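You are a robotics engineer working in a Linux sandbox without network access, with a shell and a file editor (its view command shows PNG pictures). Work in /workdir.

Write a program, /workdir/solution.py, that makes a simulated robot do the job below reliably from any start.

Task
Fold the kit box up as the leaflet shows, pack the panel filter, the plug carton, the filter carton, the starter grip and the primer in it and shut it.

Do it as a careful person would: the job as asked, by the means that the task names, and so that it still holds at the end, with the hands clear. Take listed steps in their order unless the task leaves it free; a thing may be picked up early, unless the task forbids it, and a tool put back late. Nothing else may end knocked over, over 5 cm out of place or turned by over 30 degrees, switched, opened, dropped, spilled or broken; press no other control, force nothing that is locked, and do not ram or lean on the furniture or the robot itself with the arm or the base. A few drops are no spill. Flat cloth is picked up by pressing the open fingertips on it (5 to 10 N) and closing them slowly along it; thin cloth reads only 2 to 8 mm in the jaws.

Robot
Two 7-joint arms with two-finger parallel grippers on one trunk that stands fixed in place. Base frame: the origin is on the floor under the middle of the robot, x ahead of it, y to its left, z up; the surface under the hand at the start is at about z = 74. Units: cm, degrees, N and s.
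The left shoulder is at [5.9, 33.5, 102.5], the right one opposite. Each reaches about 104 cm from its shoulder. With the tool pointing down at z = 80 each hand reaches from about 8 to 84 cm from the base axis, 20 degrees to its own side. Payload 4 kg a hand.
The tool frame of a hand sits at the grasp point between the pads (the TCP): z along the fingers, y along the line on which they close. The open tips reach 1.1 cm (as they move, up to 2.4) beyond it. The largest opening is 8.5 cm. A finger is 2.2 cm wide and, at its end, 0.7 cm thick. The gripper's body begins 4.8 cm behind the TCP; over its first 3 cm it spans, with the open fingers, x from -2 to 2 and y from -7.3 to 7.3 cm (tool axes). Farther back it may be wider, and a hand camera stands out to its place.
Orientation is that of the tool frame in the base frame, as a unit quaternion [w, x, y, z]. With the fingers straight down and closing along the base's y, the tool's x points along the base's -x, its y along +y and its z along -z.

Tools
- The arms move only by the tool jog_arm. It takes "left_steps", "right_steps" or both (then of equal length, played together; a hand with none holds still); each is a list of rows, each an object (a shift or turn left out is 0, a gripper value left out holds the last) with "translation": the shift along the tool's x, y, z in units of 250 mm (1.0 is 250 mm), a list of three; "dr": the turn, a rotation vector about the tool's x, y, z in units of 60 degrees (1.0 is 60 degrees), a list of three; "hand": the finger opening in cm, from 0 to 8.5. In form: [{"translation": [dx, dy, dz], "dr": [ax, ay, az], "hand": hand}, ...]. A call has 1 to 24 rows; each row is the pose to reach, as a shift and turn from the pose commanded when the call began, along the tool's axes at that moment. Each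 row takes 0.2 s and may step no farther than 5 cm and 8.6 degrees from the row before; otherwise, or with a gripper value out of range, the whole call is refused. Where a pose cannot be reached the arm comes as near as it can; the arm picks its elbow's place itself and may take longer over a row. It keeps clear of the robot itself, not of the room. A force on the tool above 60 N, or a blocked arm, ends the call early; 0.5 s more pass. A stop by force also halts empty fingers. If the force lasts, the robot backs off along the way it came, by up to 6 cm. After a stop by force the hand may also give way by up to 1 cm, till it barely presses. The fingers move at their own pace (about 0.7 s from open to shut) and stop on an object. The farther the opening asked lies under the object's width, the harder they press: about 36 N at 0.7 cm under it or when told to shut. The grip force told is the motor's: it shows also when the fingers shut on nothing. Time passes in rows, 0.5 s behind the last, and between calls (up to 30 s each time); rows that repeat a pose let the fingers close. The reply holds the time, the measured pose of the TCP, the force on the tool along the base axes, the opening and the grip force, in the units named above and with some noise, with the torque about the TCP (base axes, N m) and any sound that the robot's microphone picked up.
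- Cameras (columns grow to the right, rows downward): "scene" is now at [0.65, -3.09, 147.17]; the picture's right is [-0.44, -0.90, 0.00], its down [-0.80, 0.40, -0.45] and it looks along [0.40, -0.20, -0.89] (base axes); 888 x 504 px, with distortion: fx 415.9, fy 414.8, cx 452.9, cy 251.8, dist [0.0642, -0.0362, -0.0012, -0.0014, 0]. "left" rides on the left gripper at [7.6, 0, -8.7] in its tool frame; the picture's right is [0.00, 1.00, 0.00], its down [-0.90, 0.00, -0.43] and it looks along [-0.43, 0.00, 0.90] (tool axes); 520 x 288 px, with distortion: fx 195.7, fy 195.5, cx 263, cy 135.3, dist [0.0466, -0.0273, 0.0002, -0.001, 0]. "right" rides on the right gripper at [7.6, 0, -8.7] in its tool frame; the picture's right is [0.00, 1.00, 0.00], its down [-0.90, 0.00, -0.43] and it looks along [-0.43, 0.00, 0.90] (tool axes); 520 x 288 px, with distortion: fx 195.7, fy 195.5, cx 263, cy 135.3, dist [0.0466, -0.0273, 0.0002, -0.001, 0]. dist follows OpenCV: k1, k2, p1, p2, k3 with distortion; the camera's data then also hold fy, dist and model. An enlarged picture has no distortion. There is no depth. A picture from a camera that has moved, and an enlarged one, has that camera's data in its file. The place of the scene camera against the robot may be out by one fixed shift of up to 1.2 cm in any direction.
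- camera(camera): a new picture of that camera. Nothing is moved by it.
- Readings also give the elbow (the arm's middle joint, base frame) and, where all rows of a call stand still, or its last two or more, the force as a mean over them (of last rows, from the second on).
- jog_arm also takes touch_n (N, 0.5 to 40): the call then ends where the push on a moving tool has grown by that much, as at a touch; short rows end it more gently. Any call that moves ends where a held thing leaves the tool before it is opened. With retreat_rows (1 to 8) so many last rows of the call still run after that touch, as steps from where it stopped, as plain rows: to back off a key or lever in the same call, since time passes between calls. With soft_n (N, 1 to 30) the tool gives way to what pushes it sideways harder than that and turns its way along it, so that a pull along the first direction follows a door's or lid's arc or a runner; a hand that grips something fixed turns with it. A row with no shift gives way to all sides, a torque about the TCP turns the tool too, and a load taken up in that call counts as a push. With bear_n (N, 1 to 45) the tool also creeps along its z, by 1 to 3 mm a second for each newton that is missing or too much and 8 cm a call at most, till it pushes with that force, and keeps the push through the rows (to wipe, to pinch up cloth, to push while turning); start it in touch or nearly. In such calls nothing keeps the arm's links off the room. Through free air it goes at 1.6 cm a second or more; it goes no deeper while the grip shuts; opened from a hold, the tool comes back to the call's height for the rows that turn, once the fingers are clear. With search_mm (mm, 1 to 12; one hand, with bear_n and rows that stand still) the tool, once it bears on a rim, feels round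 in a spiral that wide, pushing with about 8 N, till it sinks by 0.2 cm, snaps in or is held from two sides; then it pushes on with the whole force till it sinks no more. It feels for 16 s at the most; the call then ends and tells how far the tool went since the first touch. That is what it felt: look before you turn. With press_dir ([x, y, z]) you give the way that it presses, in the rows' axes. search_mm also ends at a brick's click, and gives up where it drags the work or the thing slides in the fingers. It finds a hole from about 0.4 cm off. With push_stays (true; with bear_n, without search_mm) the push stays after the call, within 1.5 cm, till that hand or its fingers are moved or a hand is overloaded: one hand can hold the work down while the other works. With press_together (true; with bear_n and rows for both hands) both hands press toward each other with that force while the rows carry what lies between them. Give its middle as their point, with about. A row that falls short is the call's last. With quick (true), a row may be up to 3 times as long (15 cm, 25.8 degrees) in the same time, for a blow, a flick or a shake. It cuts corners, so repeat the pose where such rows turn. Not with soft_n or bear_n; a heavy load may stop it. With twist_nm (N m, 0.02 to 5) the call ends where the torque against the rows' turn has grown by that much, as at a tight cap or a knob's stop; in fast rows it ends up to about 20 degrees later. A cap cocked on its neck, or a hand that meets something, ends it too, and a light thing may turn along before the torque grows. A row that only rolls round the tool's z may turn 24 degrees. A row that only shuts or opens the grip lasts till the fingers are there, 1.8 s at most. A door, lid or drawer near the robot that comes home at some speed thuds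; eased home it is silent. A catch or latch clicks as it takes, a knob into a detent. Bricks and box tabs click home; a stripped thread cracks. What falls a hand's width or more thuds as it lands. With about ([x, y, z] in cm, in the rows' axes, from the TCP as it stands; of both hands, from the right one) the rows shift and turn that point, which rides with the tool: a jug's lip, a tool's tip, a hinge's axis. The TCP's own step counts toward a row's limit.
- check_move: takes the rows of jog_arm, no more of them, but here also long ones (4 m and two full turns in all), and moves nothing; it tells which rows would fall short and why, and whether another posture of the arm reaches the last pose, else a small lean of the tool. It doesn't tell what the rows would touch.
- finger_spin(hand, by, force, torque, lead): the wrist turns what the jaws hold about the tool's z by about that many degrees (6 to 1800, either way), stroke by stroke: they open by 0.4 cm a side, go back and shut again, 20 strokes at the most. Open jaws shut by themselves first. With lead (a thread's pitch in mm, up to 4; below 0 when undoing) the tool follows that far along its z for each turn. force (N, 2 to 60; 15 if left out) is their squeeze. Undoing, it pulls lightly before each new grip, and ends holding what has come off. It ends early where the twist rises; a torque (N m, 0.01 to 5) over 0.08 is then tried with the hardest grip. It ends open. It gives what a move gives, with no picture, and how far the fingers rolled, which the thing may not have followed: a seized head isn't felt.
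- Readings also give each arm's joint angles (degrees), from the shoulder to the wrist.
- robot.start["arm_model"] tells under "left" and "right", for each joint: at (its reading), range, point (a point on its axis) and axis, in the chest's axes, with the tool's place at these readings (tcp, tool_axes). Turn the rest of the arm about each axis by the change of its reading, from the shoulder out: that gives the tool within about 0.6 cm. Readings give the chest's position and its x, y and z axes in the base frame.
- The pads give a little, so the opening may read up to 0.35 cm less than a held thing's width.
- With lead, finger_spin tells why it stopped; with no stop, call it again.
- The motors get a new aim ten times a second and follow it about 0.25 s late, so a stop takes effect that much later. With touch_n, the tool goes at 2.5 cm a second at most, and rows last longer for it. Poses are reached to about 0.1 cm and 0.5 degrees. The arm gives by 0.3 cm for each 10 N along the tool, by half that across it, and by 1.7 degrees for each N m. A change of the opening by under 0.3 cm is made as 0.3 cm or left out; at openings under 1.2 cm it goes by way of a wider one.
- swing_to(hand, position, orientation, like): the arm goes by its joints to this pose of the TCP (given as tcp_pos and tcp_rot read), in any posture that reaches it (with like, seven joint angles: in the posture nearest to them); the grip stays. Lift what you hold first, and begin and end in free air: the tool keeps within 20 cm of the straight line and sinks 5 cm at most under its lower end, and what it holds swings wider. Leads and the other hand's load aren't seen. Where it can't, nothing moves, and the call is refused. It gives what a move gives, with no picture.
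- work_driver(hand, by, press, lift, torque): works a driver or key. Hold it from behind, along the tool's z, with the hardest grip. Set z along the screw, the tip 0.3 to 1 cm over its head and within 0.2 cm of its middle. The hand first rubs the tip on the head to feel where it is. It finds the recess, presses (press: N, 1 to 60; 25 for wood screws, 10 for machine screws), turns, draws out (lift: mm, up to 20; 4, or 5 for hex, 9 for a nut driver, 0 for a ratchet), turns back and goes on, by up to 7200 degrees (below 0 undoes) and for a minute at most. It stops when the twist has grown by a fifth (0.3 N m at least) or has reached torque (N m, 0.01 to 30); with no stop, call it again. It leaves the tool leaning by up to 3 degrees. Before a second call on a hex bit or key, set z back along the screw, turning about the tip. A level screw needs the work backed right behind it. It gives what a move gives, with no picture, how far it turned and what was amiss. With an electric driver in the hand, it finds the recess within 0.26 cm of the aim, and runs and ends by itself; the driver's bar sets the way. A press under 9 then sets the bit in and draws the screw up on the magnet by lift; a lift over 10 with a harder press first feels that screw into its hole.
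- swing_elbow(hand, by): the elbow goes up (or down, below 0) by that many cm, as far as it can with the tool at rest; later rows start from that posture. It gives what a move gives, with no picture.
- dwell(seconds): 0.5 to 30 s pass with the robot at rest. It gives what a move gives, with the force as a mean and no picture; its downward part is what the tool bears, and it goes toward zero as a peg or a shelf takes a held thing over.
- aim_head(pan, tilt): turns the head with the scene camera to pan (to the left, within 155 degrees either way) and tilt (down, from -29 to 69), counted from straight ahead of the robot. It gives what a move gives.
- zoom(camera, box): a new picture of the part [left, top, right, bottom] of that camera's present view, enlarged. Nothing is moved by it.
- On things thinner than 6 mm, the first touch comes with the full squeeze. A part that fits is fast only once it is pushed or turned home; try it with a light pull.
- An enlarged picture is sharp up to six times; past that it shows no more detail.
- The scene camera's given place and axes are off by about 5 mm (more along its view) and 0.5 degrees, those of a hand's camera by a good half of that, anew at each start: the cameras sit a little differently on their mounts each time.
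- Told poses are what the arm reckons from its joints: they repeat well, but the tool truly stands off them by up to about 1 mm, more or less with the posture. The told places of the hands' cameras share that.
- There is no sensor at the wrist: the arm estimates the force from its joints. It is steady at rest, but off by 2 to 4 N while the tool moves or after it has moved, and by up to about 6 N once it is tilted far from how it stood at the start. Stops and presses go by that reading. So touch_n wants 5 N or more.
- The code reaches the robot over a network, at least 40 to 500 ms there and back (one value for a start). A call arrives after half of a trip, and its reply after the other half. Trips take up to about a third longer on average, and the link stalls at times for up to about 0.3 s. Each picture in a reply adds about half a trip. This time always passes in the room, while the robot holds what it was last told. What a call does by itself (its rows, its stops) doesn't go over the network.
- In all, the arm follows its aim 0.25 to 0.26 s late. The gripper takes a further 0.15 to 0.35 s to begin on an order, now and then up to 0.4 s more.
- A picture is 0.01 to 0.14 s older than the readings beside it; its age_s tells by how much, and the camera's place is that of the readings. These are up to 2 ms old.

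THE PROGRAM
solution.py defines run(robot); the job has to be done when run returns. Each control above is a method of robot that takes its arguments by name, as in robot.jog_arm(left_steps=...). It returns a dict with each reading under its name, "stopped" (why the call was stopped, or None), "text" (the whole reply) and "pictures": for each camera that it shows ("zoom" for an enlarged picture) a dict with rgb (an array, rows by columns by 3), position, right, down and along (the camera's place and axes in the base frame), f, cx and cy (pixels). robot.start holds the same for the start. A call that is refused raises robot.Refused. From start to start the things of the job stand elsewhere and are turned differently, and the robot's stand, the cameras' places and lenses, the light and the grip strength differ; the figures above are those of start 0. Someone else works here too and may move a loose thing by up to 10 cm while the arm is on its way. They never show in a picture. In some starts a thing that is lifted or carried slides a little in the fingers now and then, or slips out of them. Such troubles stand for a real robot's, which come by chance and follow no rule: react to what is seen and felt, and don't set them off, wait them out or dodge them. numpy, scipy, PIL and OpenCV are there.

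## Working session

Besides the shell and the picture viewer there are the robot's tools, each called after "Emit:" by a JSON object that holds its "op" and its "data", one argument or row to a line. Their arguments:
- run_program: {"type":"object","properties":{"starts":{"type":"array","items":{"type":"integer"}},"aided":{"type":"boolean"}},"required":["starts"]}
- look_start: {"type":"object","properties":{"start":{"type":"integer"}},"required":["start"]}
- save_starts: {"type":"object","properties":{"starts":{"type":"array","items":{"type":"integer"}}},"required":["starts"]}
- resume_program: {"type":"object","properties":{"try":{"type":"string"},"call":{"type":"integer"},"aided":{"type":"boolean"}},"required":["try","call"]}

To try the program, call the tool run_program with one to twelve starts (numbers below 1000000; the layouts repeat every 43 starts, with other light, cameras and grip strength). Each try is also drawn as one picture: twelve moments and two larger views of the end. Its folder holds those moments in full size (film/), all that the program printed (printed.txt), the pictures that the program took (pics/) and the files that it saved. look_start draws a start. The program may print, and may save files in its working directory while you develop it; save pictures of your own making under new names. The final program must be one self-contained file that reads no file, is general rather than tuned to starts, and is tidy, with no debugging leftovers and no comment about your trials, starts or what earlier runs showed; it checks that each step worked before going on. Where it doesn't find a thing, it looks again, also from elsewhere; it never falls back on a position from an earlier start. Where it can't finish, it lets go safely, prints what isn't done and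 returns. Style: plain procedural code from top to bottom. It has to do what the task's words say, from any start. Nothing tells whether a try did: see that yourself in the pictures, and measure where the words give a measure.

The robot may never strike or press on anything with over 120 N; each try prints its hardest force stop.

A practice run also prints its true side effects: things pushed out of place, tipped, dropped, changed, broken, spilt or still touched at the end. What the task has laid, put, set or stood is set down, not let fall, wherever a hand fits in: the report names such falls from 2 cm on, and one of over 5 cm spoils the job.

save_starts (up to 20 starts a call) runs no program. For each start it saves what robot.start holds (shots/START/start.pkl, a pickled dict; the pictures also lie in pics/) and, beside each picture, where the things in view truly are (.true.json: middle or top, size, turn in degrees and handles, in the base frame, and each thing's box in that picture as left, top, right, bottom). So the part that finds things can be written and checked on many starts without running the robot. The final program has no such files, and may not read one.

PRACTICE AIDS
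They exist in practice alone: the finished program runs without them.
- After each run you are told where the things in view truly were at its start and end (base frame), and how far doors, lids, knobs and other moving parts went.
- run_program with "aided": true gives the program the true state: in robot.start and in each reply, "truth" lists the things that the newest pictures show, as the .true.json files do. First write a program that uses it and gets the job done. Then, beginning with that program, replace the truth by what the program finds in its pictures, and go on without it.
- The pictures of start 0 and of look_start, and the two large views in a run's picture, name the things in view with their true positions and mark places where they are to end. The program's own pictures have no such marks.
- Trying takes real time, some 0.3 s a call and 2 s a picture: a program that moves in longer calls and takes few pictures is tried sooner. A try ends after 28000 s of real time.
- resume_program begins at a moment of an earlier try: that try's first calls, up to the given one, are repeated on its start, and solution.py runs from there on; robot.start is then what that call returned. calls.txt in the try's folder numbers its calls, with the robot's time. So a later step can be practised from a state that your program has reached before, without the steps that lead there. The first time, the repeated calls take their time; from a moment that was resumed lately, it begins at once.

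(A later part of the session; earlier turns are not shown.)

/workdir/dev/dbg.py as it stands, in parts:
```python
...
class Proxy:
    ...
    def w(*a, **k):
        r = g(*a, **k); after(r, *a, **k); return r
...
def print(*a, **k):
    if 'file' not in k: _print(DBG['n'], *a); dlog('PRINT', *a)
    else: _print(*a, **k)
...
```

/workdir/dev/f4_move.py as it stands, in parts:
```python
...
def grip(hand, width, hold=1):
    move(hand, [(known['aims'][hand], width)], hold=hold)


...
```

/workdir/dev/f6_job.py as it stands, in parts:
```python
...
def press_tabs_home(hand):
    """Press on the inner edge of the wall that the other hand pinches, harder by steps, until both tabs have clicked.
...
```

```bash
cd /workdir; ./lg 080_start103 158 176; echo ...; ./lg 080_start103 206 240
```

```text
158    . fold_front_wall/lift_front_wall l[0.1, -12.7, 2.6] F[1, -1, 1] w4.55/0 r[2.5, 2.8, 0.9] F[-2, 8, 25] w0/32
159    . lift_front_wall/grip l[0.1, -12.8, 2.3] F[1, -3, 0] w0.33/37 r[2.5, 2.8, 0.8] F[-1, 8, 26] w0/32
160    . fold_front_wall/lift_front_wall l[0, -9.4, 6.6] F[0, -2, -2] w0.33/37 r[2.5, 2.8, 0.8] F[-2, 8, 25] w0/32
161    . fold_front_wall/lift_front_wall l[0.1, -11.8, 4.7] F[2, -2, 2] w0.3/37 r[2.5, 2.8, 0.8] F[-3, 8, 25] w0/32
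162    . lift_front_wall/grip l[0, -11.7, 5] F[1, -1, 1] w4.48/0 r[2.5, 2.8, 0.8] F[-2, 8, 25] w0/32
163    . fold_front_wall/lift_front_wall l[-0, -10.4, 10.7] F[1, -1, -0] w4.48/0 r[2.5, 2.8, 0.8] F[-2, 8, 26] w0/32
164    . lift_front_wall/park l[-24, -6.1, 15.8] F[1, -2, -0] w4.48/0 r[2.5, 2.8, 0.8] F[-2, 8, 25] w0/32
165 LOC [52.8, 9.8, -101.4] err[-0.1, 0, 0.1] yaw-0.4 | rbe=80 rs=78 rfe=81 lbe=81 fw=24 ls=78 lfe=81 iw=72
165 ANG front wall 24 true 24.5 scene:[24]
166    . roll_front_wall/travel l[-0, -10.4, 9.1] F[3, -3, 0] w8.47/0 r[2.5, 2.9, 0.9] F[-2, 8, 26] w0/32
167    . fold_front_wall/roll_front_wall l[-0, -9.8, 3] F[2, -3, -2] w8.47/0 r[2.5, 2.9, 0.9] F[-2, 8, 26] w0/32
168    . fold_front_wall/roll_front_wall l[-0.1, -4.2, 6.8] F[2, -10, -5] w8.55/2 r[2.5, 2.9, 0.9] F[-3, 8, 26] w0/32
169   TXT stopped in row 14 (left hand): the held thing left the tool; the commanded pose is now the measured one
169    . fold_front_wall/roll_front_wall l[-0.1, -6, 5.5] F[1, -6, -4] w3.59/2 r[2.5, 3, 0.9] F[-2, 8, 25] w0/32
170    . fold_front_wall/roll_front_wall l[-0.2, -5.9, 5.5] F[0, -9, -3] w3.63/4 r[2.5, 3, 0.9] F[-2, 8, 25] w0/32
171    . fold_front_wall/roll_front_wall l[-0.1, -5.3, 5] F[-4, -10, 25] w3.4/10 r[2.5, 3, 0.9] F[-3, 8, 25] w0/32
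172    . fold_front_wall/roll_front_wall l[-0.1, -5.1, 4.8] F[-5, -11, 34] w3.92/24 r[2.5, 3, 0.9] F[-2, 8, 26] w0/32
173    . fold_front_wall/roll_front_wall l[-0.1, -5.9, 3.6] F[-3, -4, 22] w2.41/20 r[2.5, 3, 0.9] F[-2, 7, 27] w0/32
174    . fold_front_wall/roll_front_wall l[-0, -6.6, 2.6] F[-3, -9, 23] w0.93/38 r[2.5, 3, 0.9] F[-2, 8, 26] w0/32
175    . fold_front_wall/press_tabs_home l[-0, -6.6, 2.5] F[-3, -8, 24] w0.93/38 r[6, -6.5, 8.3] F[-1, 2, 1] w0/34
176    . fold_front_wall/press_tabs_home l[-0, -6.6, 2.5] F[-3, -8, 23] w0.93/38 r[6, -6.4, 6.8] F[-2, 2, 1] w0/34
...
206    . slide_box/grip l[-9.6, -0, 2.8] F[1, -1, 0] w3.48/0
207    . make_room/slide_box l[-10.2, -0.1, 7] F[2, -2, -0] w3.48/0
208    . slide_box/park l[-24, -6, 15.7] F[1, -2, 1] w3.48/0
209 LOC [53, 9.9, -100] err[-0.1, 0.1, -0] yaw-0 | ls=81 lfe=82 lbe=80 iw=74 wt=37 fw=51 rfe=81
210    . stow/park l[-40.4, -19.3, 18.8] F[0, -0, 1] w3.48/0 r[64, -0.9, 18.6] F[1, 1, -0] w0/34
212 LOC [53, 9.9, -100] err[-0.1, 0.1, -0] yaw-0 | lfe=82 ls=81 wt=37 iw=74
212 PLACE [53, 9.9, -100] -> [53, 9.9, -100] [] edge 28.25
213    . pin_down/travel r[2.5, 3.1, 10] F[-1, 2, 1] w0/34
214 LOC [53, 9.9, -100] err[-0.1, 0.1, -0] yaw-0 | rbe=80 rs=82 iw=74 rfe=81 lbe=80 wt=37 fw=51 ls=81
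215    . fold_front_wall/pin_down r[2.5, 3, 1.5] F[-1, 3, 1] w0/34
216    . fold_front_wall/pin_down r[2.5, 2.9, 0.9] F[2, 1, 15] w0/32
217    . fold_front_wall/pin_down r[2.5, 2.9, 0.8] F[2, 4, 23] w0/32
218    . fold_front_wall/pin_down r[2.5, 2.9, 0.9] F[-1, 6, 24] w0/32
219    . fold_front_wall/pin_down r[2.5, 2.9, 0.9] F[-1, 6, 25] w0/32
220    . roll_front_wall/travel l[-0, -10.5, 8.9] F[1, -1, -1] w8.51/0 r[2.5, 2.9, 0.8] F[-1, 6, 25] w0/32
221    . fold_front_wall/roll_front_wall l[0.1, -9.6, 3.6] F[2, -2, 5] w8.55/0 r[2.5, 2.9, 0.8] F[-1, 6, 25] w0/32
222    . fold_front_wall/roll_front_wall l[-0, -3.9, 7] F[4, -5, -3] w8.51/0 r[2.5, 2.9, 0.8] F[-1, 6, 25] w0/31
223    . fold_front_wall/roll_front_wall l[-0.1, -5.8, 5.6] F[1, -4, 1] w3.48/0 r[2.5, 2.9, 0.8] F[-1, 6, 25] w0/32
224    . fold_front_wall/roll_front_wall l[0, -5.6, 3.9] F[3, -3, 4] w3.51/1 r[2.5, 2.9, 0.8] F[-1, 6, 25] w0/32
225    . fold_front_wall/roll_front_wall l[0.1, -5.5, 3.5] F[1, -5, 15] w3.63/5 r[2.5, 2.9, 0.8] F[-1, 6, 25] w0/32
226    . fold_front_wall/roll_front_wall l[0.1, -6.2, 3.1] F[2, -4, 16] w2.18/16 r[2.5, 2.9, 0.8] F[-1, 6, 25] w0/32
227    . fold_front_wall/roll_front_wall l[0.1, -6.8, 2.4] F[0, -7, 20] w0.93/32 r[2.5, 2.9, 0.8] F[-1, 6, 25] w0/32
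228    . fold_front_wall/press_tabs_home l[0.1, -6.8, 2.4] F[0, -7, 20] w0.93/33 r[6, -6.5, 8.4] F[-1, 2, 2] w0/33
229    . fold_front_wall/press_tabs_home l[0.1, -6.8, 2.4] F[1, -7, 20] w0.93/32 r[6, -6.5, 6.8] F[-1, 2, 2] w0/34
230    . fold_front_wall/press_tabs_home l[0.1, -6.8, 2.4] F[0, -7, 20] w0.93/32 r[5.9, -6.4, 6] F[1, 1, 11] w0/32
231    . fold_front_wall/press_tabs_home l[0.1, -6.8, 2.4] F[0, -6, 19] w0.93/33 r[5.9, -6.4, 6] F[4, 0, 22] w0/32
232    . fold_front_wall/press_tabs_home l[0.1, -6.8, 2.4] F[0, -6, 19] w0.93/33 r[6, -6.4, 6] F[6, -1, 31] w0/32
233    . fold_front_wall/press_tabs_home l[0.1, -6.8, 2.3] F[0, -6, 18] w0.93/33 r[6, -6.4, 5.9] F[8, -2, 38] w0/32
234    . fold_front_wall/press_tabs_home l[0, -6.8, 2.3] F[0, -5, 16] w0.93/34 r[6, -6.3, 5.9] F[9, -3, 42] w0/32
235    . fold_front_wall/press_tabs_home l[0, -6.7, 2.2] F[0, -4, 15] w0.93/34 r[5.9, -6.3, 5.8] F[10, -3, 47] w0/32
236    . fold_front_wall/press_tabs_home l[0, -6.8, 2.2] F[0, -6, 16] w0.93/34 r[6, -6.5, 6.8] F[-2, 2, 1] w0/34
237    . fold_front_wall/press_tabs_home l[0, -6.8, 2.2] F[1, -6, 16] w0.93/34 r[6, -6.3, 6.8] F[-2, 2, 1] w0/34
238    . fold_front_wall/press_tabs_home l[0, -6.8, 2.2] F[1, -6, 16] w0.93/34 r[6, -6.3, 5.9] F[-1, 2, 8] w0/32
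239    . fold_front_wall/press_tabs_home l[0, -6.7, 2.2] F[-0, -5, 15] w0.93/34 r[6, -6.3, 5.8] F[3, 1, 22] w0/32
240    . fold_front_wall/press_tabs_home l[0, -6.7, 2.2] F[-0, -4, 15] w0.93/34 r[6, -6.3, 5.8] F[5, -0, 31] w0/31
```

```bash
cd /workdir && for d in runs/07[6-9]_* runs/080_*; do echo "$(basename $d): $(grep -m1 'press_tabs_home' $d/log.txt | sed 's/\.0\b//g' | cut -c38-140) n=$(grep -c press_tabs_home $d/log.txt) $(grep -c 'passed its limit' $d/log.txt)"; done
```

```text
076_start50:  n=0 2
077_start43:  n=0 0
078_start43:  n=0 0
079_start100: ome l[0.1, -6.5, 2.2] F[-0, -5, 14] w0.91/22 r[6, -6.6, 8.3] F[-1, 1, -0] w0/24 n=7 0
079_start102: ome l[-6, -6.6, 8.4] F[-1, 1, 0] w0/24 r[-0.1, -6.6, 2.2] F[1, -5, 16] w0.93/20 n=7 0
079_start104: ome l[-0.1, -6.4, 2.6] F[-4, -6, 21] w0.93/29 r[6, -6.5, 8.5] F[-1, 0, 1] w0/29 n=8 0
079_start105: ome l[-0.1, -6.6, 2.5] F[-4, -4, 22] w0.92/28 r[6, -6.5, 8.4] F[1, -0, 0] w0/31 n=8 0
079_start87: ome l[-6.1, -6.5, 8.5] F[-0, 1, -0] w0/32 r[0, -6.6, 2.6] F[6, -7, 20] w0.93/27 n=7 0
079_start89: ome l[0.1, -6.4, 2.4] F[-0, -4, 17] w0.92/20 r[6.1, -6.5, 8.4] F[1, -2, -1] w0/27 n=7 0
079_start90: ome l[0, -6.6, 2.3] F[-2, -6, 16] w0.92/22 r[6.1, -6.6, 8.4] F[-1, 1, 0] w0/24 n=12 0
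079_start92: ome l[0.1, -6.7, 2.4] F[-2, -5, 21] w0.92/30 r[6, -6.5, 8.5] F[-0, 0, -1] w0/32 n=7 0
079_start95: ome l[-6.1, -6.5, 8.4] F[2, -0, 1] w0/22 r[-0.1, -6.7, 2.2] F[0, -6, 15] w0.92/22 n=7 0
079_start97: ome l[-0, -6.7, 2.2] F[-3, -7, 18] w0.93/21 r[6, -6.5, 8.2] F[2, -2, 1] w0/24 n=12 0
079_start98: ome l[-6.1, -6.5, 8.3] F[1, 3, -3] w0/18 r[-0.1, -6.7, 2.3] F[3, -9, 18] w0.93/13 n=6 0
079_start99: ome l[0.1, -6.7, 2.5] F[-4, -6, 22] w0.92/30 r[6.1, -6.5, 8.4] F[1, 0, -0] w0/35 n=7 0
080_start101: ome l[0.1, -6.8, 2] F[1, -6, 12] w0.92/17 r[6, -6.5, 8.5] F[-1, -2, 1] w0/18 n=7 0
080_start103: ome l[-0, -6.6, 2.5] F[-3, -8, 24] w0.93/38 r[6, -6.5, 8.3] F[-1, 2, 1] w0/34 n=31 2
080_start86: ome l[-6, -6.5, 8.5] F[4, 1, -3] w0/33 r[-0, -6.5, 2.6] F[4, -4, 22] w0.93/26 n=7 0
080_start88: ome l[0, -6.6, 2.5] F[-4, -5, 21] w0.92/26 r[6.1, -6.5, 8.3] F[-1, 0, -1] w0/27 n=8 0
080_start91: ome l[0.1, -6.7, 2.2] F[-3, -2, 21] w0.92/31 r[6.1, -6.5, 8.2] F[1, 2, -4] w0/30 n=14 0
080_start93: ome l[-0, -6.7, 2.4] F[-4, -9, 24] w0.91/27 r[6, -6.6, 8.2] F[-1, -2, 0] w0/27 n=8 0
080_start94: ome l[0, -6.5, 2.2] F[-4, -4, 15] w1.16/12 r[6, -6.5, 8.4] F[1, -2, -2] w0/16 n=7 0
080_start96: ome l[0.1, -6.6, 2.3] F[-0, -6, 16] w0.91/14 r[6.1, -6.5, 8.3] F[-0, 2, -1] w0/19 n=6 0
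```

```bash
cd /workdir && ./lg 080_start103 240 250; for r in 080_start91 079_start90 079_start97 080_start93 080_start88 080_start86; do echo "## $r"; grep -E "press_tabs_home|click" runs/$r/log.txt | sed 's/\.0\b//g; s/fold_front_wall.press_tabs_home//' | cut -c1-130; done
```

```text
240    . fold_front_wall/press_tabs_home l[0, -6.7, 2.2] F[-0, -4, 15] w0.93/34 r[6, -6.3, 5.8] F[5, -0, 31] w0/31
241    . fold_front_wall/press_tabs_home l[0, -6.7, 2.2] F[0, -4, 15] w0.93/34 r[5.9, -6.2, 5.8] F[7, -1, 38] w0/32
242    . fold_front_wall/press_tabs_home l[0, -6.7, 2.2] F[0, -3, 14] w0.96/35 r[5.9, -6.2, 5.8] F[7, -2, 41] w0/32
243   TXT heard: click, click
243    . fold_front_wall/press_tabs_home l[0, -6.7, 2.1] F[0, -3, 14] w0.96/34 r[5.9, -6.2, 5.8] F[9, -3, 46] w0/32
244    . fold_front_wall/press_tabs_home l[0, -6.7, 2.1] F[-0, -6, 15] w0.96/34 r[6, -6.3, 6.7] F[-1, 3, 1] w0/34
245    . fold_front_wall/grip l[-0, -6.7, 2.3] F[1, -1, -1] w3.51/0
246    . fold_front_wall/park l[-24, -6, 15.7] F[1, -1, 1] w3.51/0 r[24, -6, 15.6] F[1, 1, 0] w0/34
246 === STEP 4 fold the back wall t=482
247    . stow/park l[-40.4, -19.3, 18.8] F[0, -0, 0] w3.51/0 r[64, -1, 18.7] F[-0, 2, 0] w0/34
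250 LOC [53.1, 10, -100] err[-0.1, 0.1, -0] yaw0 | lfe=90 ls=89
250 PLACE [53.1, 10, -100] -> [40, 8, -100] [] edge 28.25
## 080_start91
175    .  l[0.1, -6.7, 2.2] F[-3, -2, 21] w0.92/31 r[6.1, -6.5, 8.2] F[1, 2, -4] w0/30
176    .  l[0.1, -6.7, 2.2] F[-3, -2, 22] w0.92/32 r[6, -6.4, 6.9] F[1, 1, -2] w0/30
177    .  l[0.1, -6.7, 2.2] F[-3, -2, 21] w0.92/32 r[5.9, -6.3, 6] F[2, 1, 2] w0/31
178    .  l[0.1, -6.7, 2.2] F[-3, -2, 22] w0.92/32 r[5.9, -6.2, 5.9] F[3, 0, 13] w0/31
179    .  l[0.1, -6.7, 2.2] F[-3, -3, 21] w0.92/32 r[6.1, -5.8, 5.2] F[2, 6, 9] w0/30
180    .  l[0.1, -6.7, 2.2] F[-4, -3, 22] w0.92/32 r[6, -6.4, 6.8] F[1, 3, -2] w0/30
181    .  l[0.1, -6.7, 2.2] F[-4, -3, 22] w0.92/31 r[5.9, -6.7, 6.9] F[1, 4, -1] w0/30
182    .  l[0.1, -6.7, 2.2] F[-3, -2, 20] w0.92/32 r[5.9, -6.7, 6.1] F[1, 1, 9] w0/30
183    .  l[0.1, -6.7, 2.2] F[-3, -2, 20] w0.92/32 r[5.9, -6.7, 6.1] F[2, -1, 20] w0/30
184    .  l[0.1, -6.7, 2.2] F[-3, -2, 20] w0.92/32 r[5.9, -6.7, 6] F[4, -3, 29] w0/30
185    .  l[0.1, -6.7, 2.1] F[-3, -1, 18] w0.92/32 r[5.9, -6.7, 6] F[5, -4, 36] w0/31
186    .  l[0.1, -6.7, 2] F[-3, -1, 17] w0.97/33 r[5.9, -6.6, 5.9] F[6, -4, 39] w0/28
187   TXT heard: click, click
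187    .  l[0.1, -6.7, 2] F[-2, -0, 15] w0.97/32 r[5.9, -6.6, 5.8] F[7, -5, 45] w0/28
188    .  l[0.1, -6.7, 2] F[-3, -3, 16] w0.97/33 r[6, -6.7, 6.8] F[-1, 2, -2] w0/30
## 079_start90
176    .  l[0, -6.6, 2.3] F[-2, -6, 16] w0.92/22 r[6.1, -6.6, 8.4] F[-1, 1, 0] w0/24
177    .  l[0, -6.6, 2.3] F[-2, -5, 16] w0.92/22 r[6, -6.3, 6.8] F[-1, -1, 1] w0/24
178    .  l[0.1, -6.6, 2.3] F[-2, -5, 16] w0.92/22 r[5.9, -6.2, 6] F[1, -0, 9] w0/24
179    .  l[0.1, -6.6, 2.3] F[-2, -5, 15] w0.92/23 r[5.8, -6.1, 5.8] F[1, -1, 20] w0/24
180    .  l[0.1, -6.6, 2.3] F[-2, -5, 14] w0.95/23 r[6, -5.6, 5.2] F[2, 5, 17] w0/24
181    .  l[0.1, -6.6, 2.3] F[-2, -4, 15] w0.92/22 r[5.9, -6.2, 6.8] F[-1, -1, 2] w0/24
182    .  l[0.1, -6.6, 2.3] F[-2, -4, 15] w0.92/22 r[5.9, -6.6, 6.8] F[-2, -0, 1] w0/25
183    .  l[0.1, -6.6, 2.3] F[-1, -4, 15] w0.92/22 r[5.9, -6.6, 6] F[0, 0, 12] w0/24
184    .  l[0.1, -6.6, 2.3] F[-1, -3, 14] w0.92/22 r[5.9, -6.5, 6] F[3, -2, 24] w0/24
185    .  l[0.1, -6.6, 2.2] F[-1, -2, 11] w0.95/23 r[5.9, -6.5, 5.9] F[5, -3, 32] w0/24
186   TXT heard: click, click
186    .  l[0, -6.6, 2.1] F[-1, -1, 10] w0.95/23 r[5.9, -6.4, 5.8] F[5, -3, 40] w0/20
187    .  l[0, -6.6, 2.1] F[-1, -3, 11] w0.95/23 r[5.9, -6.5, 6.7] F[-0, 1, 1] w0/24
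## 079_start97
176    .  l[-0, -6.7, 2.2] F[-3, -7, 18] w0.93/21 r[6, -6.5, 8.2] F[2, -2, 1] w0/24
177    .  l[-0, -6.7, 2.2] F[-3, -7, 17] w0.93/22 r[6, -6.4, 6.8] F[1, -1, 2] w0/24
178    .  l[-0, -6.7, 2.2] F[-3, -6, 17] w0.93/22 r[5.9, -6.3, 5.9] F[2, -1, 6] w0/23
179    .  l[-0, -6.7, 2.2] F[-3, -6, 17] w0.93/22 r[5.9, -6.2, 5.8] F[3, -2, 17] w0/23
180    .  l[-0, -6.7, 2.2] F[-3, -6, 17] w0.93/22 r[6, -5.7, 5.2] F[1, 4, 14] w0/24
181    .  l[0, -6.7, 2.2] F[-3, -6, 16] w0.93/22 r[6, -6.4, 6.7] F[1, -2, -0] w0/24
182    .  l[0, -6.7, 2.2] F[-3, -6, 16] w0.93/21 r[5.9, -6.7, 6.8] F[1, -1, 1] w0/23
183    .  l[0, -6.7, 2.2] F[-3, -6, 16] w0.93/21 r[6, -6.7, 6] F[3, -2, 11] w0/23
184    .  l[0, -6.7, 2.2] F[-3, -5, 16] w0.93/21 r[6, -6.7, 6] F[6, -4, 22] w0/23
185    .  l[0, -6.6, 2] F[-3, -3, 13] w0.96/19 r[5.9, -6.6, 5.8] F[7, -4, 28] w0/23
186   TXT heard: click, click
186    .  l[-0, -6.6, 2] F[-2, -2, 11] w0.96/18 r[5.9, -6.6, 5.8] F[8, -6, 34] w0/19
187    .  l[-0, -6.7, 1.9] F[-3, -4, 12] w0.96/18 r[6, -6.7, 6.8] F[2, -2, -0] w0/23
## 080_start93
175    .  l[-0, -6.7, 2.4] F[-4, -9, 24] w0.91/27 r[6, -6.6, 8.2] F[-1, -2, 0] w0/27
176    .  l[-0, -6.6, 2.4] F[-4, -9, 24] w0.91/26 r[5.9, -6.4, 6.9] F[-1, -2, 1] w0/27
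177    .  l[-0, -6.6, 2.4] F[-4, -8, 23] w0.91/26 r[6, -6.4, 6] F[-0, -5, 7] w0/24
178    .  l[-0, -6.6, 2.4] F[-4, -8, 23] w0.91/26 r[6, -6.4, 6] F[2, -6, 18] w0/24
179    .  l[-0, -6.6, 2.4] F[-4, -7, 22] w0.91/26 r[6, -6.4, 5.9] F[5, -7, 27] w0/24
180    .  l[-0, -6.6, 2.2] F[-4, -6, 18] w0.95/28 r[6, -6.3, 5.8] F[6, -7, 32] w0/24
181   TXT heard: click, click
181    .  l[-0, -6.6, 2.2] F[-3, -5, 17] w0.95/27 r[6, -6.3, 5.7] F[6, -7, 36] w0/25
182    .  l[-0, -6.6, 2.2] F[-4, -7, 18] w0.95/28 r[5.9, -6.4, 6.8] F[-3, -2, 0] w0/27
## 080_start88
175    .  l[0, -6.6, 2.5] F[-4, -5, 21] w0.92/26 r[6.1, -6.5, 8.3] F[-1, 0, -1] w0/27
176    .  l[0, -6.6, 2.5] F[-4, -5, 20] w0.92/26 r[5.9, -6.3, 6.7] F[-0, -0, -2] w0/26
177    .  l[0, -6.6, 2.5] F[-4, -5, 20] w0.92/26 r[5.9, -6.2, 6] F[0, -1, 6] w0/23
178    .  l[0, -6.6, 2.5] F[-4, -4, 19] w0.92/26 r[5.9, -6.2, 6] F[2, -2, 17] w0/23
179    .  l[0, -6.6, 2.5] F[-4, -4, 19] w0.92/27 r[5.9, -6.2, 6] F[4, -4, 26] w0/23
180    .  l[0, -6.6, 2.4] F[-4, -3, 17] w0.96/27 r[5.9, -6.1, 5.9] F[6, -5, 31] w0/23
181   TXT heard: click, click
181    .  l[0.1, -6.5, 2.3] F[-3, -2, 15] w0.96/28 r[5.9, -6, 5.7] F[6, -5, 34] w0/23
182    .  l[0.1, -6.5, 2.3] F[-3, -3, 16] w0.96/27 r[6, -6.3, 6.7] F[0, -0, -2] w0/27
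## 080_start86
161    .  l[-6, -6.5, 8.5] F[4, 1, -3] w0/33 r[-0, -6.5, 2.6] F[4, -4, 22] w0.93/26
162    .  l[-6.1, -6.2, 6.7] F[4, 1, -2] w0/33 r[-0, -6.5, 2.6] F[4, -4, 22] w0.93/25
163    .  l[-6, -6.2, 6] F[1, -0, 8] w0/33 r[-0, -6.5, 2.6] F[4, -4, 22] w0.93/25
164    .  l[-6, -6.2, 6] F[-2, -3, 21] w0/33 r[-0, -6.5, 2.6] F[4, -3, 21] w0.93/26
165    .  l[-6.1, -6.1, 5.9] F[-3, -4, 28] w0/33 r[-0, -6.5, 2.6] F[3, -3, 20] w0.93/26
166   TXT heard: click, click
166    .  l[-6, -6, 5.8] F[-4, -3, 34] w0/33 r[-0, -6.5, 2.4] F[2, -1, 16] w0.95/27
167    .  l[-6, -6.2, 6.7] F[3, 1, -1] w0/33 r[-0, -6.5, 2.4] F[2, -3, 17] w0.95/27
```

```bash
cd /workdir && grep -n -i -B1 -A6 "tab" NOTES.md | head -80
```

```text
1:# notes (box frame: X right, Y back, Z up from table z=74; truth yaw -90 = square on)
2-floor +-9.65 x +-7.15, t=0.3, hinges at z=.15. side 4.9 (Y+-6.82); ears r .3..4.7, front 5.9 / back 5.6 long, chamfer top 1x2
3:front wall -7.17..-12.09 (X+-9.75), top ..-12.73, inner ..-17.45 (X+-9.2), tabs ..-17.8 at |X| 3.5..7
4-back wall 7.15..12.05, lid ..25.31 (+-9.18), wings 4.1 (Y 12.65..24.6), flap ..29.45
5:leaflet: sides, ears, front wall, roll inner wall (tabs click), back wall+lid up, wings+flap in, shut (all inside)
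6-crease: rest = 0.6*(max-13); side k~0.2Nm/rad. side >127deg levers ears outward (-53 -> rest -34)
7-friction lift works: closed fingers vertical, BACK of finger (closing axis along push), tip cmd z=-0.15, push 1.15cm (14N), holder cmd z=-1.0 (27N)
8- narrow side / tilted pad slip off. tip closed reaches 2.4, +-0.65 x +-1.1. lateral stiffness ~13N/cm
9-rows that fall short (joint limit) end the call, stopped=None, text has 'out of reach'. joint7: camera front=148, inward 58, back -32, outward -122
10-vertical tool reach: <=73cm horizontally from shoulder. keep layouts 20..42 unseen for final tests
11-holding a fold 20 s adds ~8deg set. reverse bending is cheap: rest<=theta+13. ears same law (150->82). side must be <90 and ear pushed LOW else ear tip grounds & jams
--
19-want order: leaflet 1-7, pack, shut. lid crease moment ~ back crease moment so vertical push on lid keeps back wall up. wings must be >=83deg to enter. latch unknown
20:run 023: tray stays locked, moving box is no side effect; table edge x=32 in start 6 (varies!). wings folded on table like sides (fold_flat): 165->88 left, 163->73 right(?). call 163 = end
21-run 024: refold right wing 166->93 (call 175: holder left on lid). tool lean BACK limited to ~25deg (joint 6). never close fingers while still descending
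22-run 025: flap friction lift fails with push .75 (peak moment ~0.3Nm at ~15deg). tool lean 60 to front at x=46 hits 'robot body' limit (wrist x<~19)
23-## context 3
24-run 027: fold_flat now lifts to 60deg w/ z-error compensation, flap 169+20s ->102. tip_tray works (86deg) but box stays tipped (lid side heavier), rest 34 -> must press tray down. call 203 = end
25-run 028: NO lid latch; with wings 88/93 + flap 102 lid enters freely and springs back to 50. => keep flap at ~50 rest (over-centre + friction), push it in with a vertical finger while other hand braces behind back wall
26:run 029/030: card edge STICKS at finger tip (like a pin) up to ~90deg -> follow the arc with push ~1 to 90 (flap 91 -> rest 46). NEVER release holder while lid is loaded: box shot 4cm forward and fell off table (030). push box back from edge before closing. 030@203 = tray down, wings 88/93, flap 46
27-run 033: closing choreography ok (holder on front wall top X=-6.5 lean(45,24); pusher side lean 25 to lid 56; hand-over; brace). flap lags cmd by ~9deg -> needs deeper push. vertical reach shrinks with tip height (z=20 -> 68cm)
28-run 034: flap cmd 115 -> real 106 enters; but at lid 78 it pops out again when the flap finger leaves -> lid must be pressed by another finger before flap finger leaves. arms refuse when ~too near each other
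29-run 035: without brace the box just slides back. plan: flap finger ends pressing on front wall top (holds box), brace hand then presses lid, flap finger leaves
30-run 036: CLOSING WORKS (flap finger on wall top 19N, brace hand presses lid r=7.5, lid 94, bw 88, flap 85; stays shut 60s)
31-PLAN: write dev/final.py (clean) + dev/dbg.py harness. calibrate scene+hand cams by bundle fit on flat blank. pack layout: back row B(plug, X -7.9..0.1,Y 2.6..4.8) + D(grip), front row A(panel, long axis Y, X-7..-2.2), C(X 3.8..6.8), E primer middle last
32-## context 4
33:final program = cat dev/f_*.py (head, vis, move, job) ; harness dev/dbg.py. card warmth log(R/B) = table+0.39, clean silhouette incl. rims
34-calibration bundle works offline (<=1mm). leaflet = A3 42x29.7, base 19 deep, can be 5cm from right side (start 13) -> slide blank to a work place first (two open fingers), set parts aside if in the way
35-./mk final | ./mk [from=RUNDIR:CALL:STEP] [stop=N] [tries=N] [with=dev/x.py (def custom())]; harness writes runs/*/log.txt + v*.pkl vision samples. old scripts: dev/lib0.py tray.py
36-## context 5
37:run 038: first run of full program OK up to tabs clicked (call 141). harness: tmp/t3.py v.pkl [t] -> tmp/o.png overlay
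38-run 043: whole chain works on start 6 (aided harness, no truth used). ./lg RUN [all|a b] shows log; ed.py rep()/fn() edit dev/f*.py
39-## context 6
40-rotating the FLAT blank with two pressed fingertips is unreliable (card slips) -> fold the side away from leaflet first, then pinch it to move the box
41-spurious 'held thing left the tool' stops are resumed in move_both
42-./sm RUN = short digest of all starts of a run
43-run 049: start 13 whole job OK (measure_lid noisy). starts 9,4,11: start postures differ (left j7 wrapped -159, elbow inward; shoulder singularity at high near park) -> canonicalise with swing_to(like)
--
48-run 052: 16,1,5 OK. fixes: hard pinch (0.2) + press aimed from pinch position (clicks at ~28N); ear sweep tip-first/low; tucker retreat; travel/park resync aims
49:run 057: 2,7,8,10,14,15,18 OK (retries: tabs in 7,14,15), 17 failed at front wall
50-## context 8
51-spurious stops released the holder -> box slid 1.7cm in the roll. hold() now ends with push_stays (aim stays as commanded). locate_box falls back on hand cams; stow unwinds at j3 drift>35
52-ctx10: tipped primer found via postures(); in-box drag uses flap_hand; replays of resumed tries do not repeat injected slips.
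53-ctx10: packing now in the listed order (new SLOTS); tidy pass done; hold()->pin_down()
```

```bash
cd /workdir && python3 - <<'E'
import glob,re,numpy as np
for d in sorted(glob.glob('runs/06[0-9]_*')+glob.glob('runs/07*_*')+glob.glob('runs/080_*')):
    try: L=open(d+'/log.txt').read().split('\n')
    except: continue
    P=[l for l in L if 'press_tabs_home' in l or 'heard: click' in l]
    for i,l in enumerate(P):
        if 'heard: click' in l and i+1<len(P):
            m=re.findall(r'([lr])\[([^\]]*)\] F\[([^\]]*)\] w([\d.]+)/(\d+)',P[i+1])
            if len(m)==2:
                m=sorted(m,key=lambda x:float(x[3]))
                f=np.array(eval(m[0][2])); p=eval(m[0][1]); q=eval(m[1][1])
                print(d[5:], 'F',round(np.linalg.norm(f)),'y',p[1],'z',p[2],'pinch y',q[1],'Fz',eval(m[1][2])[2],'grip',m[1][4],'n',i)
            break
E
```

```text
061_start17 F 34 y -6.1 z 5.8 pinch y -6.5 Fz 8.0 grip 15 n 5
062_start15 F 35 y -6.3 z 5.7 pinch y -6.8 Fz 9.0 grip 11 n 5
062_start17 F 31 y -6.1 z 5.8 pinch y -6.5 Fz 13.0 grip 20 n 4
062_start43 F 35 y -6.0 z 5.7 pinch y -6.5 Fz 11.0 grip 21 n 5
062_start47 F 36 y -6.3 z 5.8 pinch y -6.6 Fz 8.0 grip 15 n 5
062_start50 F 44 y -6.1 z 5.7 pinch y -6.5 Fz 18.0 grip 31 n 7
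062_start57 F 40 y -6.2 z 5.8 pinch y -6.6 Fz 2.0 grip 12 n 5
064_start47 F 35 y -6.1 z 5.8 pinch y -6.5 Fz 6.0 grip 14 n 5
064_start50 F 45 y -6.3 z 5.7 pinch y -6.7 Fz 15.0 grip 31 n 7
079_start100 F 35 y -6.2 z 5.8 pinch y -6.5 Fz 9.0 grip 23 n 5
079_start102 F 39 y -6.1 z 5.7 pinch y -6.6 Fz 10.0 grip 21 n 5
079_start104 F 42 y -6.0 z 5.8 pinch y -6.4 Fz 16.0 grip 30 n 6
079_start105 F 39 y -6.2 z 5.8 pinch y -6.6 Fz 16.0 grip 29 n 6
079_start87 F 40 y -6.3 z 5.7 pinch y -6.6 Fz 14.0 grip 29 n 5
079_start89 F 36 y -6.0 z 5.7 pinch y -6.4 Fz 12.0 grip 21 n 5
079_start90 F 40 y -6.4 z 5.8 pinch y -6.6 Fz 10.0 grip 23 n 10
079_start92 F 40 y -6.3 z 5.8 pinch y -6.7 Fz 16.0 grip 32 n 5
079_start95 F 37 y -6.2 z 5.7 pinch y -6.6 Fz 10.0 grip 22 n 5
079_start97 F 35 y -6.6 z 5.8 pinch y -6.6 Fz 11.0 grip 18 n 10
079_start98 F 30 y -6.3 z 5.8 pinch y -6.5 Fz 13.0 grip 13 n 4
079_start99 F 35 y -6.2 z 5.7 pinch y -6.7 Fz 16.0 grip 32 n 5
080_start101 F 39 y -6.4 z 5.8 pinch y -6.8 Fz 7.0 grip 18 n 5
080_start103 F 47 y -6.2 z 5.8 pinch y -6.7 Fz 14.0 grip 34 n 29
080_start86 F 34 y -6.0 z 5.8 pinch y -6.5 Fz 16.0 grip 27 n 5
080_start88 F 35 y -6.0 z 5.7 pinch y -6.5 Fz 15.0 grip 28 n 6
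080_start91 F 46 y -6.6 z 5.8 pinch y -6.7 Fz 15.0 grip 32 n 12
080_start93 F 37 y -6.3 z 5.7 pinch y -6.6 Fz 17.0 grip 27 n 6
080_start94 F 37 y -6.1 z 5.8 pinch y -6.5 Fz 5.0 grip 20 n 5
080_start96 F 30 y -6.1 z 5.8 pinch y -6.5 Fz 10.0 grip 15 n 4
```

```bash
cd /workdir && cp -r dev /tmp/dev_bak_ctx11 && cat > tmp/c.py <<'E'
def custom():
    grip('left', 0.6, hold=4)
    press_tabs_home('right')
E
./mk from=080_start103:174:3 with=tmp/c.py
```

```text
(no output)
```

Emit:
{"op": "resume_program", "data": {
  "try": "runs/080_start103",
  "call": 174,
  "aided": true
}}

```text
start 103: the program ran to its end; ended at 365 s after 10 calls; force stops 0; side effects: kit box front is still touched; kit box inner is still touched; picture: runs/081_start103/film.png
truly, at the start (base frame, cm): kit box middle [53.1, 10.1, 74.1], turned -109.0 degrees; panel filter middle [38.3, -9.4, 75.0], turned -29.0 degrees; kit box inside top [53.3, 10.1, 74.3], turned -109.0 degrees; plug carton middle [72.1, 25.9, 75.1], turned -93.0 degrees; filter carton middle [54.0, -25.7, 75.1], turned -153.0 degrees; starter grip middle [48.9, -11.8, 74.9], turned -92.0 degrees; primer middle [57.8, 31.8, 75.1], turned -180.0 degrees; kit box left front ear middle [47.8, 24.7, 74.1], turned to -0.0 degrees (shut 90.0, open 0.0); kit box left side middle [57.0, 21.6, 74.1], turned to 0.0 degrees (shut 90.0, open 0.0); kit box front wall middle [44.0, 13.2, 74.1], turned to -0.0 degrees (shut 90.0, open 0.0); kit box wall top middle [41.4, 14.1, 74.1], turned to -0.0 degrees (shut 90.0, open 0.0); kit box inner wall middle [38.8, 14.9, 74.1], turned to -0.0 degrees (shut 90.0, open 0.0); kit box left back ear middle [66.1, 18.5, 74.1], turned to 0.0 degrees (shut 90.0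, open 0.0); kit box back wall middle [62.3, 7.0, 74.1], turned to -0.0 degrees (shut 90.0, open 0.0); kit box right front ear middle [40.0, 1.8, 74.1], turned to -0.0 degrees (shut 90.0, open 0.0); kit box right side middle [49.3, -1.4, 74.1], turned to 0.0 degrees (shut 90.0, open 0.0)
truly, at the end (base frame, cm): kit box middle [53.1, 9.8, 74.2], turned -102.0 degrees; panel filter middle [38.3, -9.4, 75.0], turned -29.0 degrees; kit box inside top [53.2, 9.8, 74.3], turned -102.0 degrees; plug carton middle [72.1, 25.9, 75.1], turned -93.0 degrees; filter carton middle [54.0, -25.7, 75.1], turned -153.0 degrees; starter grip middle [48.9, -11.8, 74.9], turned -92.0 degrees; primer middle [57.8, 31.8, 75.1], turned -180.0 degrees; kit box wall top middle [46.4, 11.2, 79.2], turned to 79.8 degrees (shut 90.0, open 0.0); kit box inner wall middle [46.7, 11.1, 76.8], turned to 100.7 degrees (shut 90.0, open 0.0); kit box front wall middle [46.0, 11.3, 76.7], turned to 89.8 degrees (shut 90.0, open 0.0); kit box right front ear middle [45.0, 4.6, 76.7], turned to 89.6 degrees (shut 90.0, open 0.0); kit box left front ear middle [47.8, 17.8, 76.7], turned to 89.6 degrees (shut 90.0, open 0.0); kit box right side middle [51.0, 0.3, 76.6], turned to 88.8 degrees (shut 90.0, open 0.0); kit box left side middle [55.1, 19.3, 76.6], turned to 88.8 degrees (shut 90.0, open 0.0); kit box right back ear middle [58.7, 1.4, 76.7], turned to 80.5 degrees (shut 90.0, open 0.0); kit box left back ear middle [61.6, 15.1, 76.7], turned to 80.6 degrees (shut 90.0, open 0.0)
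truly, parts that move: kit box left front ear turns from 90 (shut) to 0 (open) degrees: -0 at the start, -31.2 to 157 on the way, 89.6 at the end; kit box left side turns from 90 (shut) to 0 (open) degrees: 0 at the start, 0 to 148.1 on the way, 88.8 at the end; kit box front wall turns from 90 (shut) to 0 (open) degrees: -0 at the start, -0.1 to 91.8 on the way, 89.8 at the end; kit box wall top turns from 90 (shut) to 0 (open) degrees: -0 at the start, -0 to 79.8 on the way, 79.8 at the end; kit box inner wall turns from 90 (shut) to 0 (open) degrees: -0 at the start, -0 to 143.6 on the way, 100.7 at the end; kit box left back ear turns from 90 (shut) to 0 (open) degrees: 0 at the start, -31.1 to 156.2 on the way, 80.6 at the end; kit box back wall turns from 90 (shut) to 0 (open) degrees: -0 at the start, -0 to -0 on the way, 0 at the end; kit box right front ear turns from 90 (shut) to 0 (open) degrees: -0 at the start, -37.9 to 157.3 on the way, 89.6 at the end
184 end t=365
```

```bash
cd /workdir && ./lg 081_start103 all
```

```text
175    . custom/grip l[-0, -6.7, 2.6] F[-0, -0, -0] w0.93/14 r[2.5, 3, 0.9] F[-2, 7, 26] w0/32
176    . custom/press_tabs_home l[-0, -6.7, 2.6] F[-0, -1, -0] w0.93/14 r[6.1, -6.5, 8.3] F[-1, 2, 0] w0/34
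177    . custom/press_tabs_home l[-0, -6.7, 2.6] F[0, -1, -1] w0.93/14 r[5.9, -6.5, 6.7] F[-2, 2, 2] w0/34
178    . custom/press_tabs_home l[-0, -6.7, 2.6] F[-0, -1, -1] w0.93/14 r[5.9, -6.4, 6] F[1, 0, 11] w0/32
179    . custom/press_tabs_home l[-0.1, -6.7, 2.6] F[-1, 0, -1] w0.93/14 r[5.9, -6.4, 6] F[5, -1, 23] w0/32
180    . custom/press_tabs_home l[-0.1, -6.7, 2.6] F[-1, 1, -2] w0.93/15 r[5.9, -6.4, 6] F[7, -3, 32] w0/32
181    . custom/press_tabs_home l[-0.1, -6.7, 2.6] F[-2, 1, -2] w0.93/15 r[5.9, -6.3, 5.9] F[8, -3, 38] w0/32
182    . custom/press_tabs_home l[-0.1, -6.6, 2.5] F[-2, 2, -2] w0.96/16 r[5.9, -6.3, 5.8] F[9, -3, 41] w0/32
183   TXT heard: click, click
183    . custom/press_tabs_home l[-0.1, -6.6, 2.5] F[-2, 2, -3] w0.96/16 r[5.9, -6.2, 5.8] F[9, -4, 46] w0/32
184    . custom/press_tabs_home l[-0, -6.6, 2.6] F[0, -0, -1] w0.96/17 r[5.9, -6.4, 6.7] F[-1, 2, -0] w0/34
184 PRINT end t=365
```

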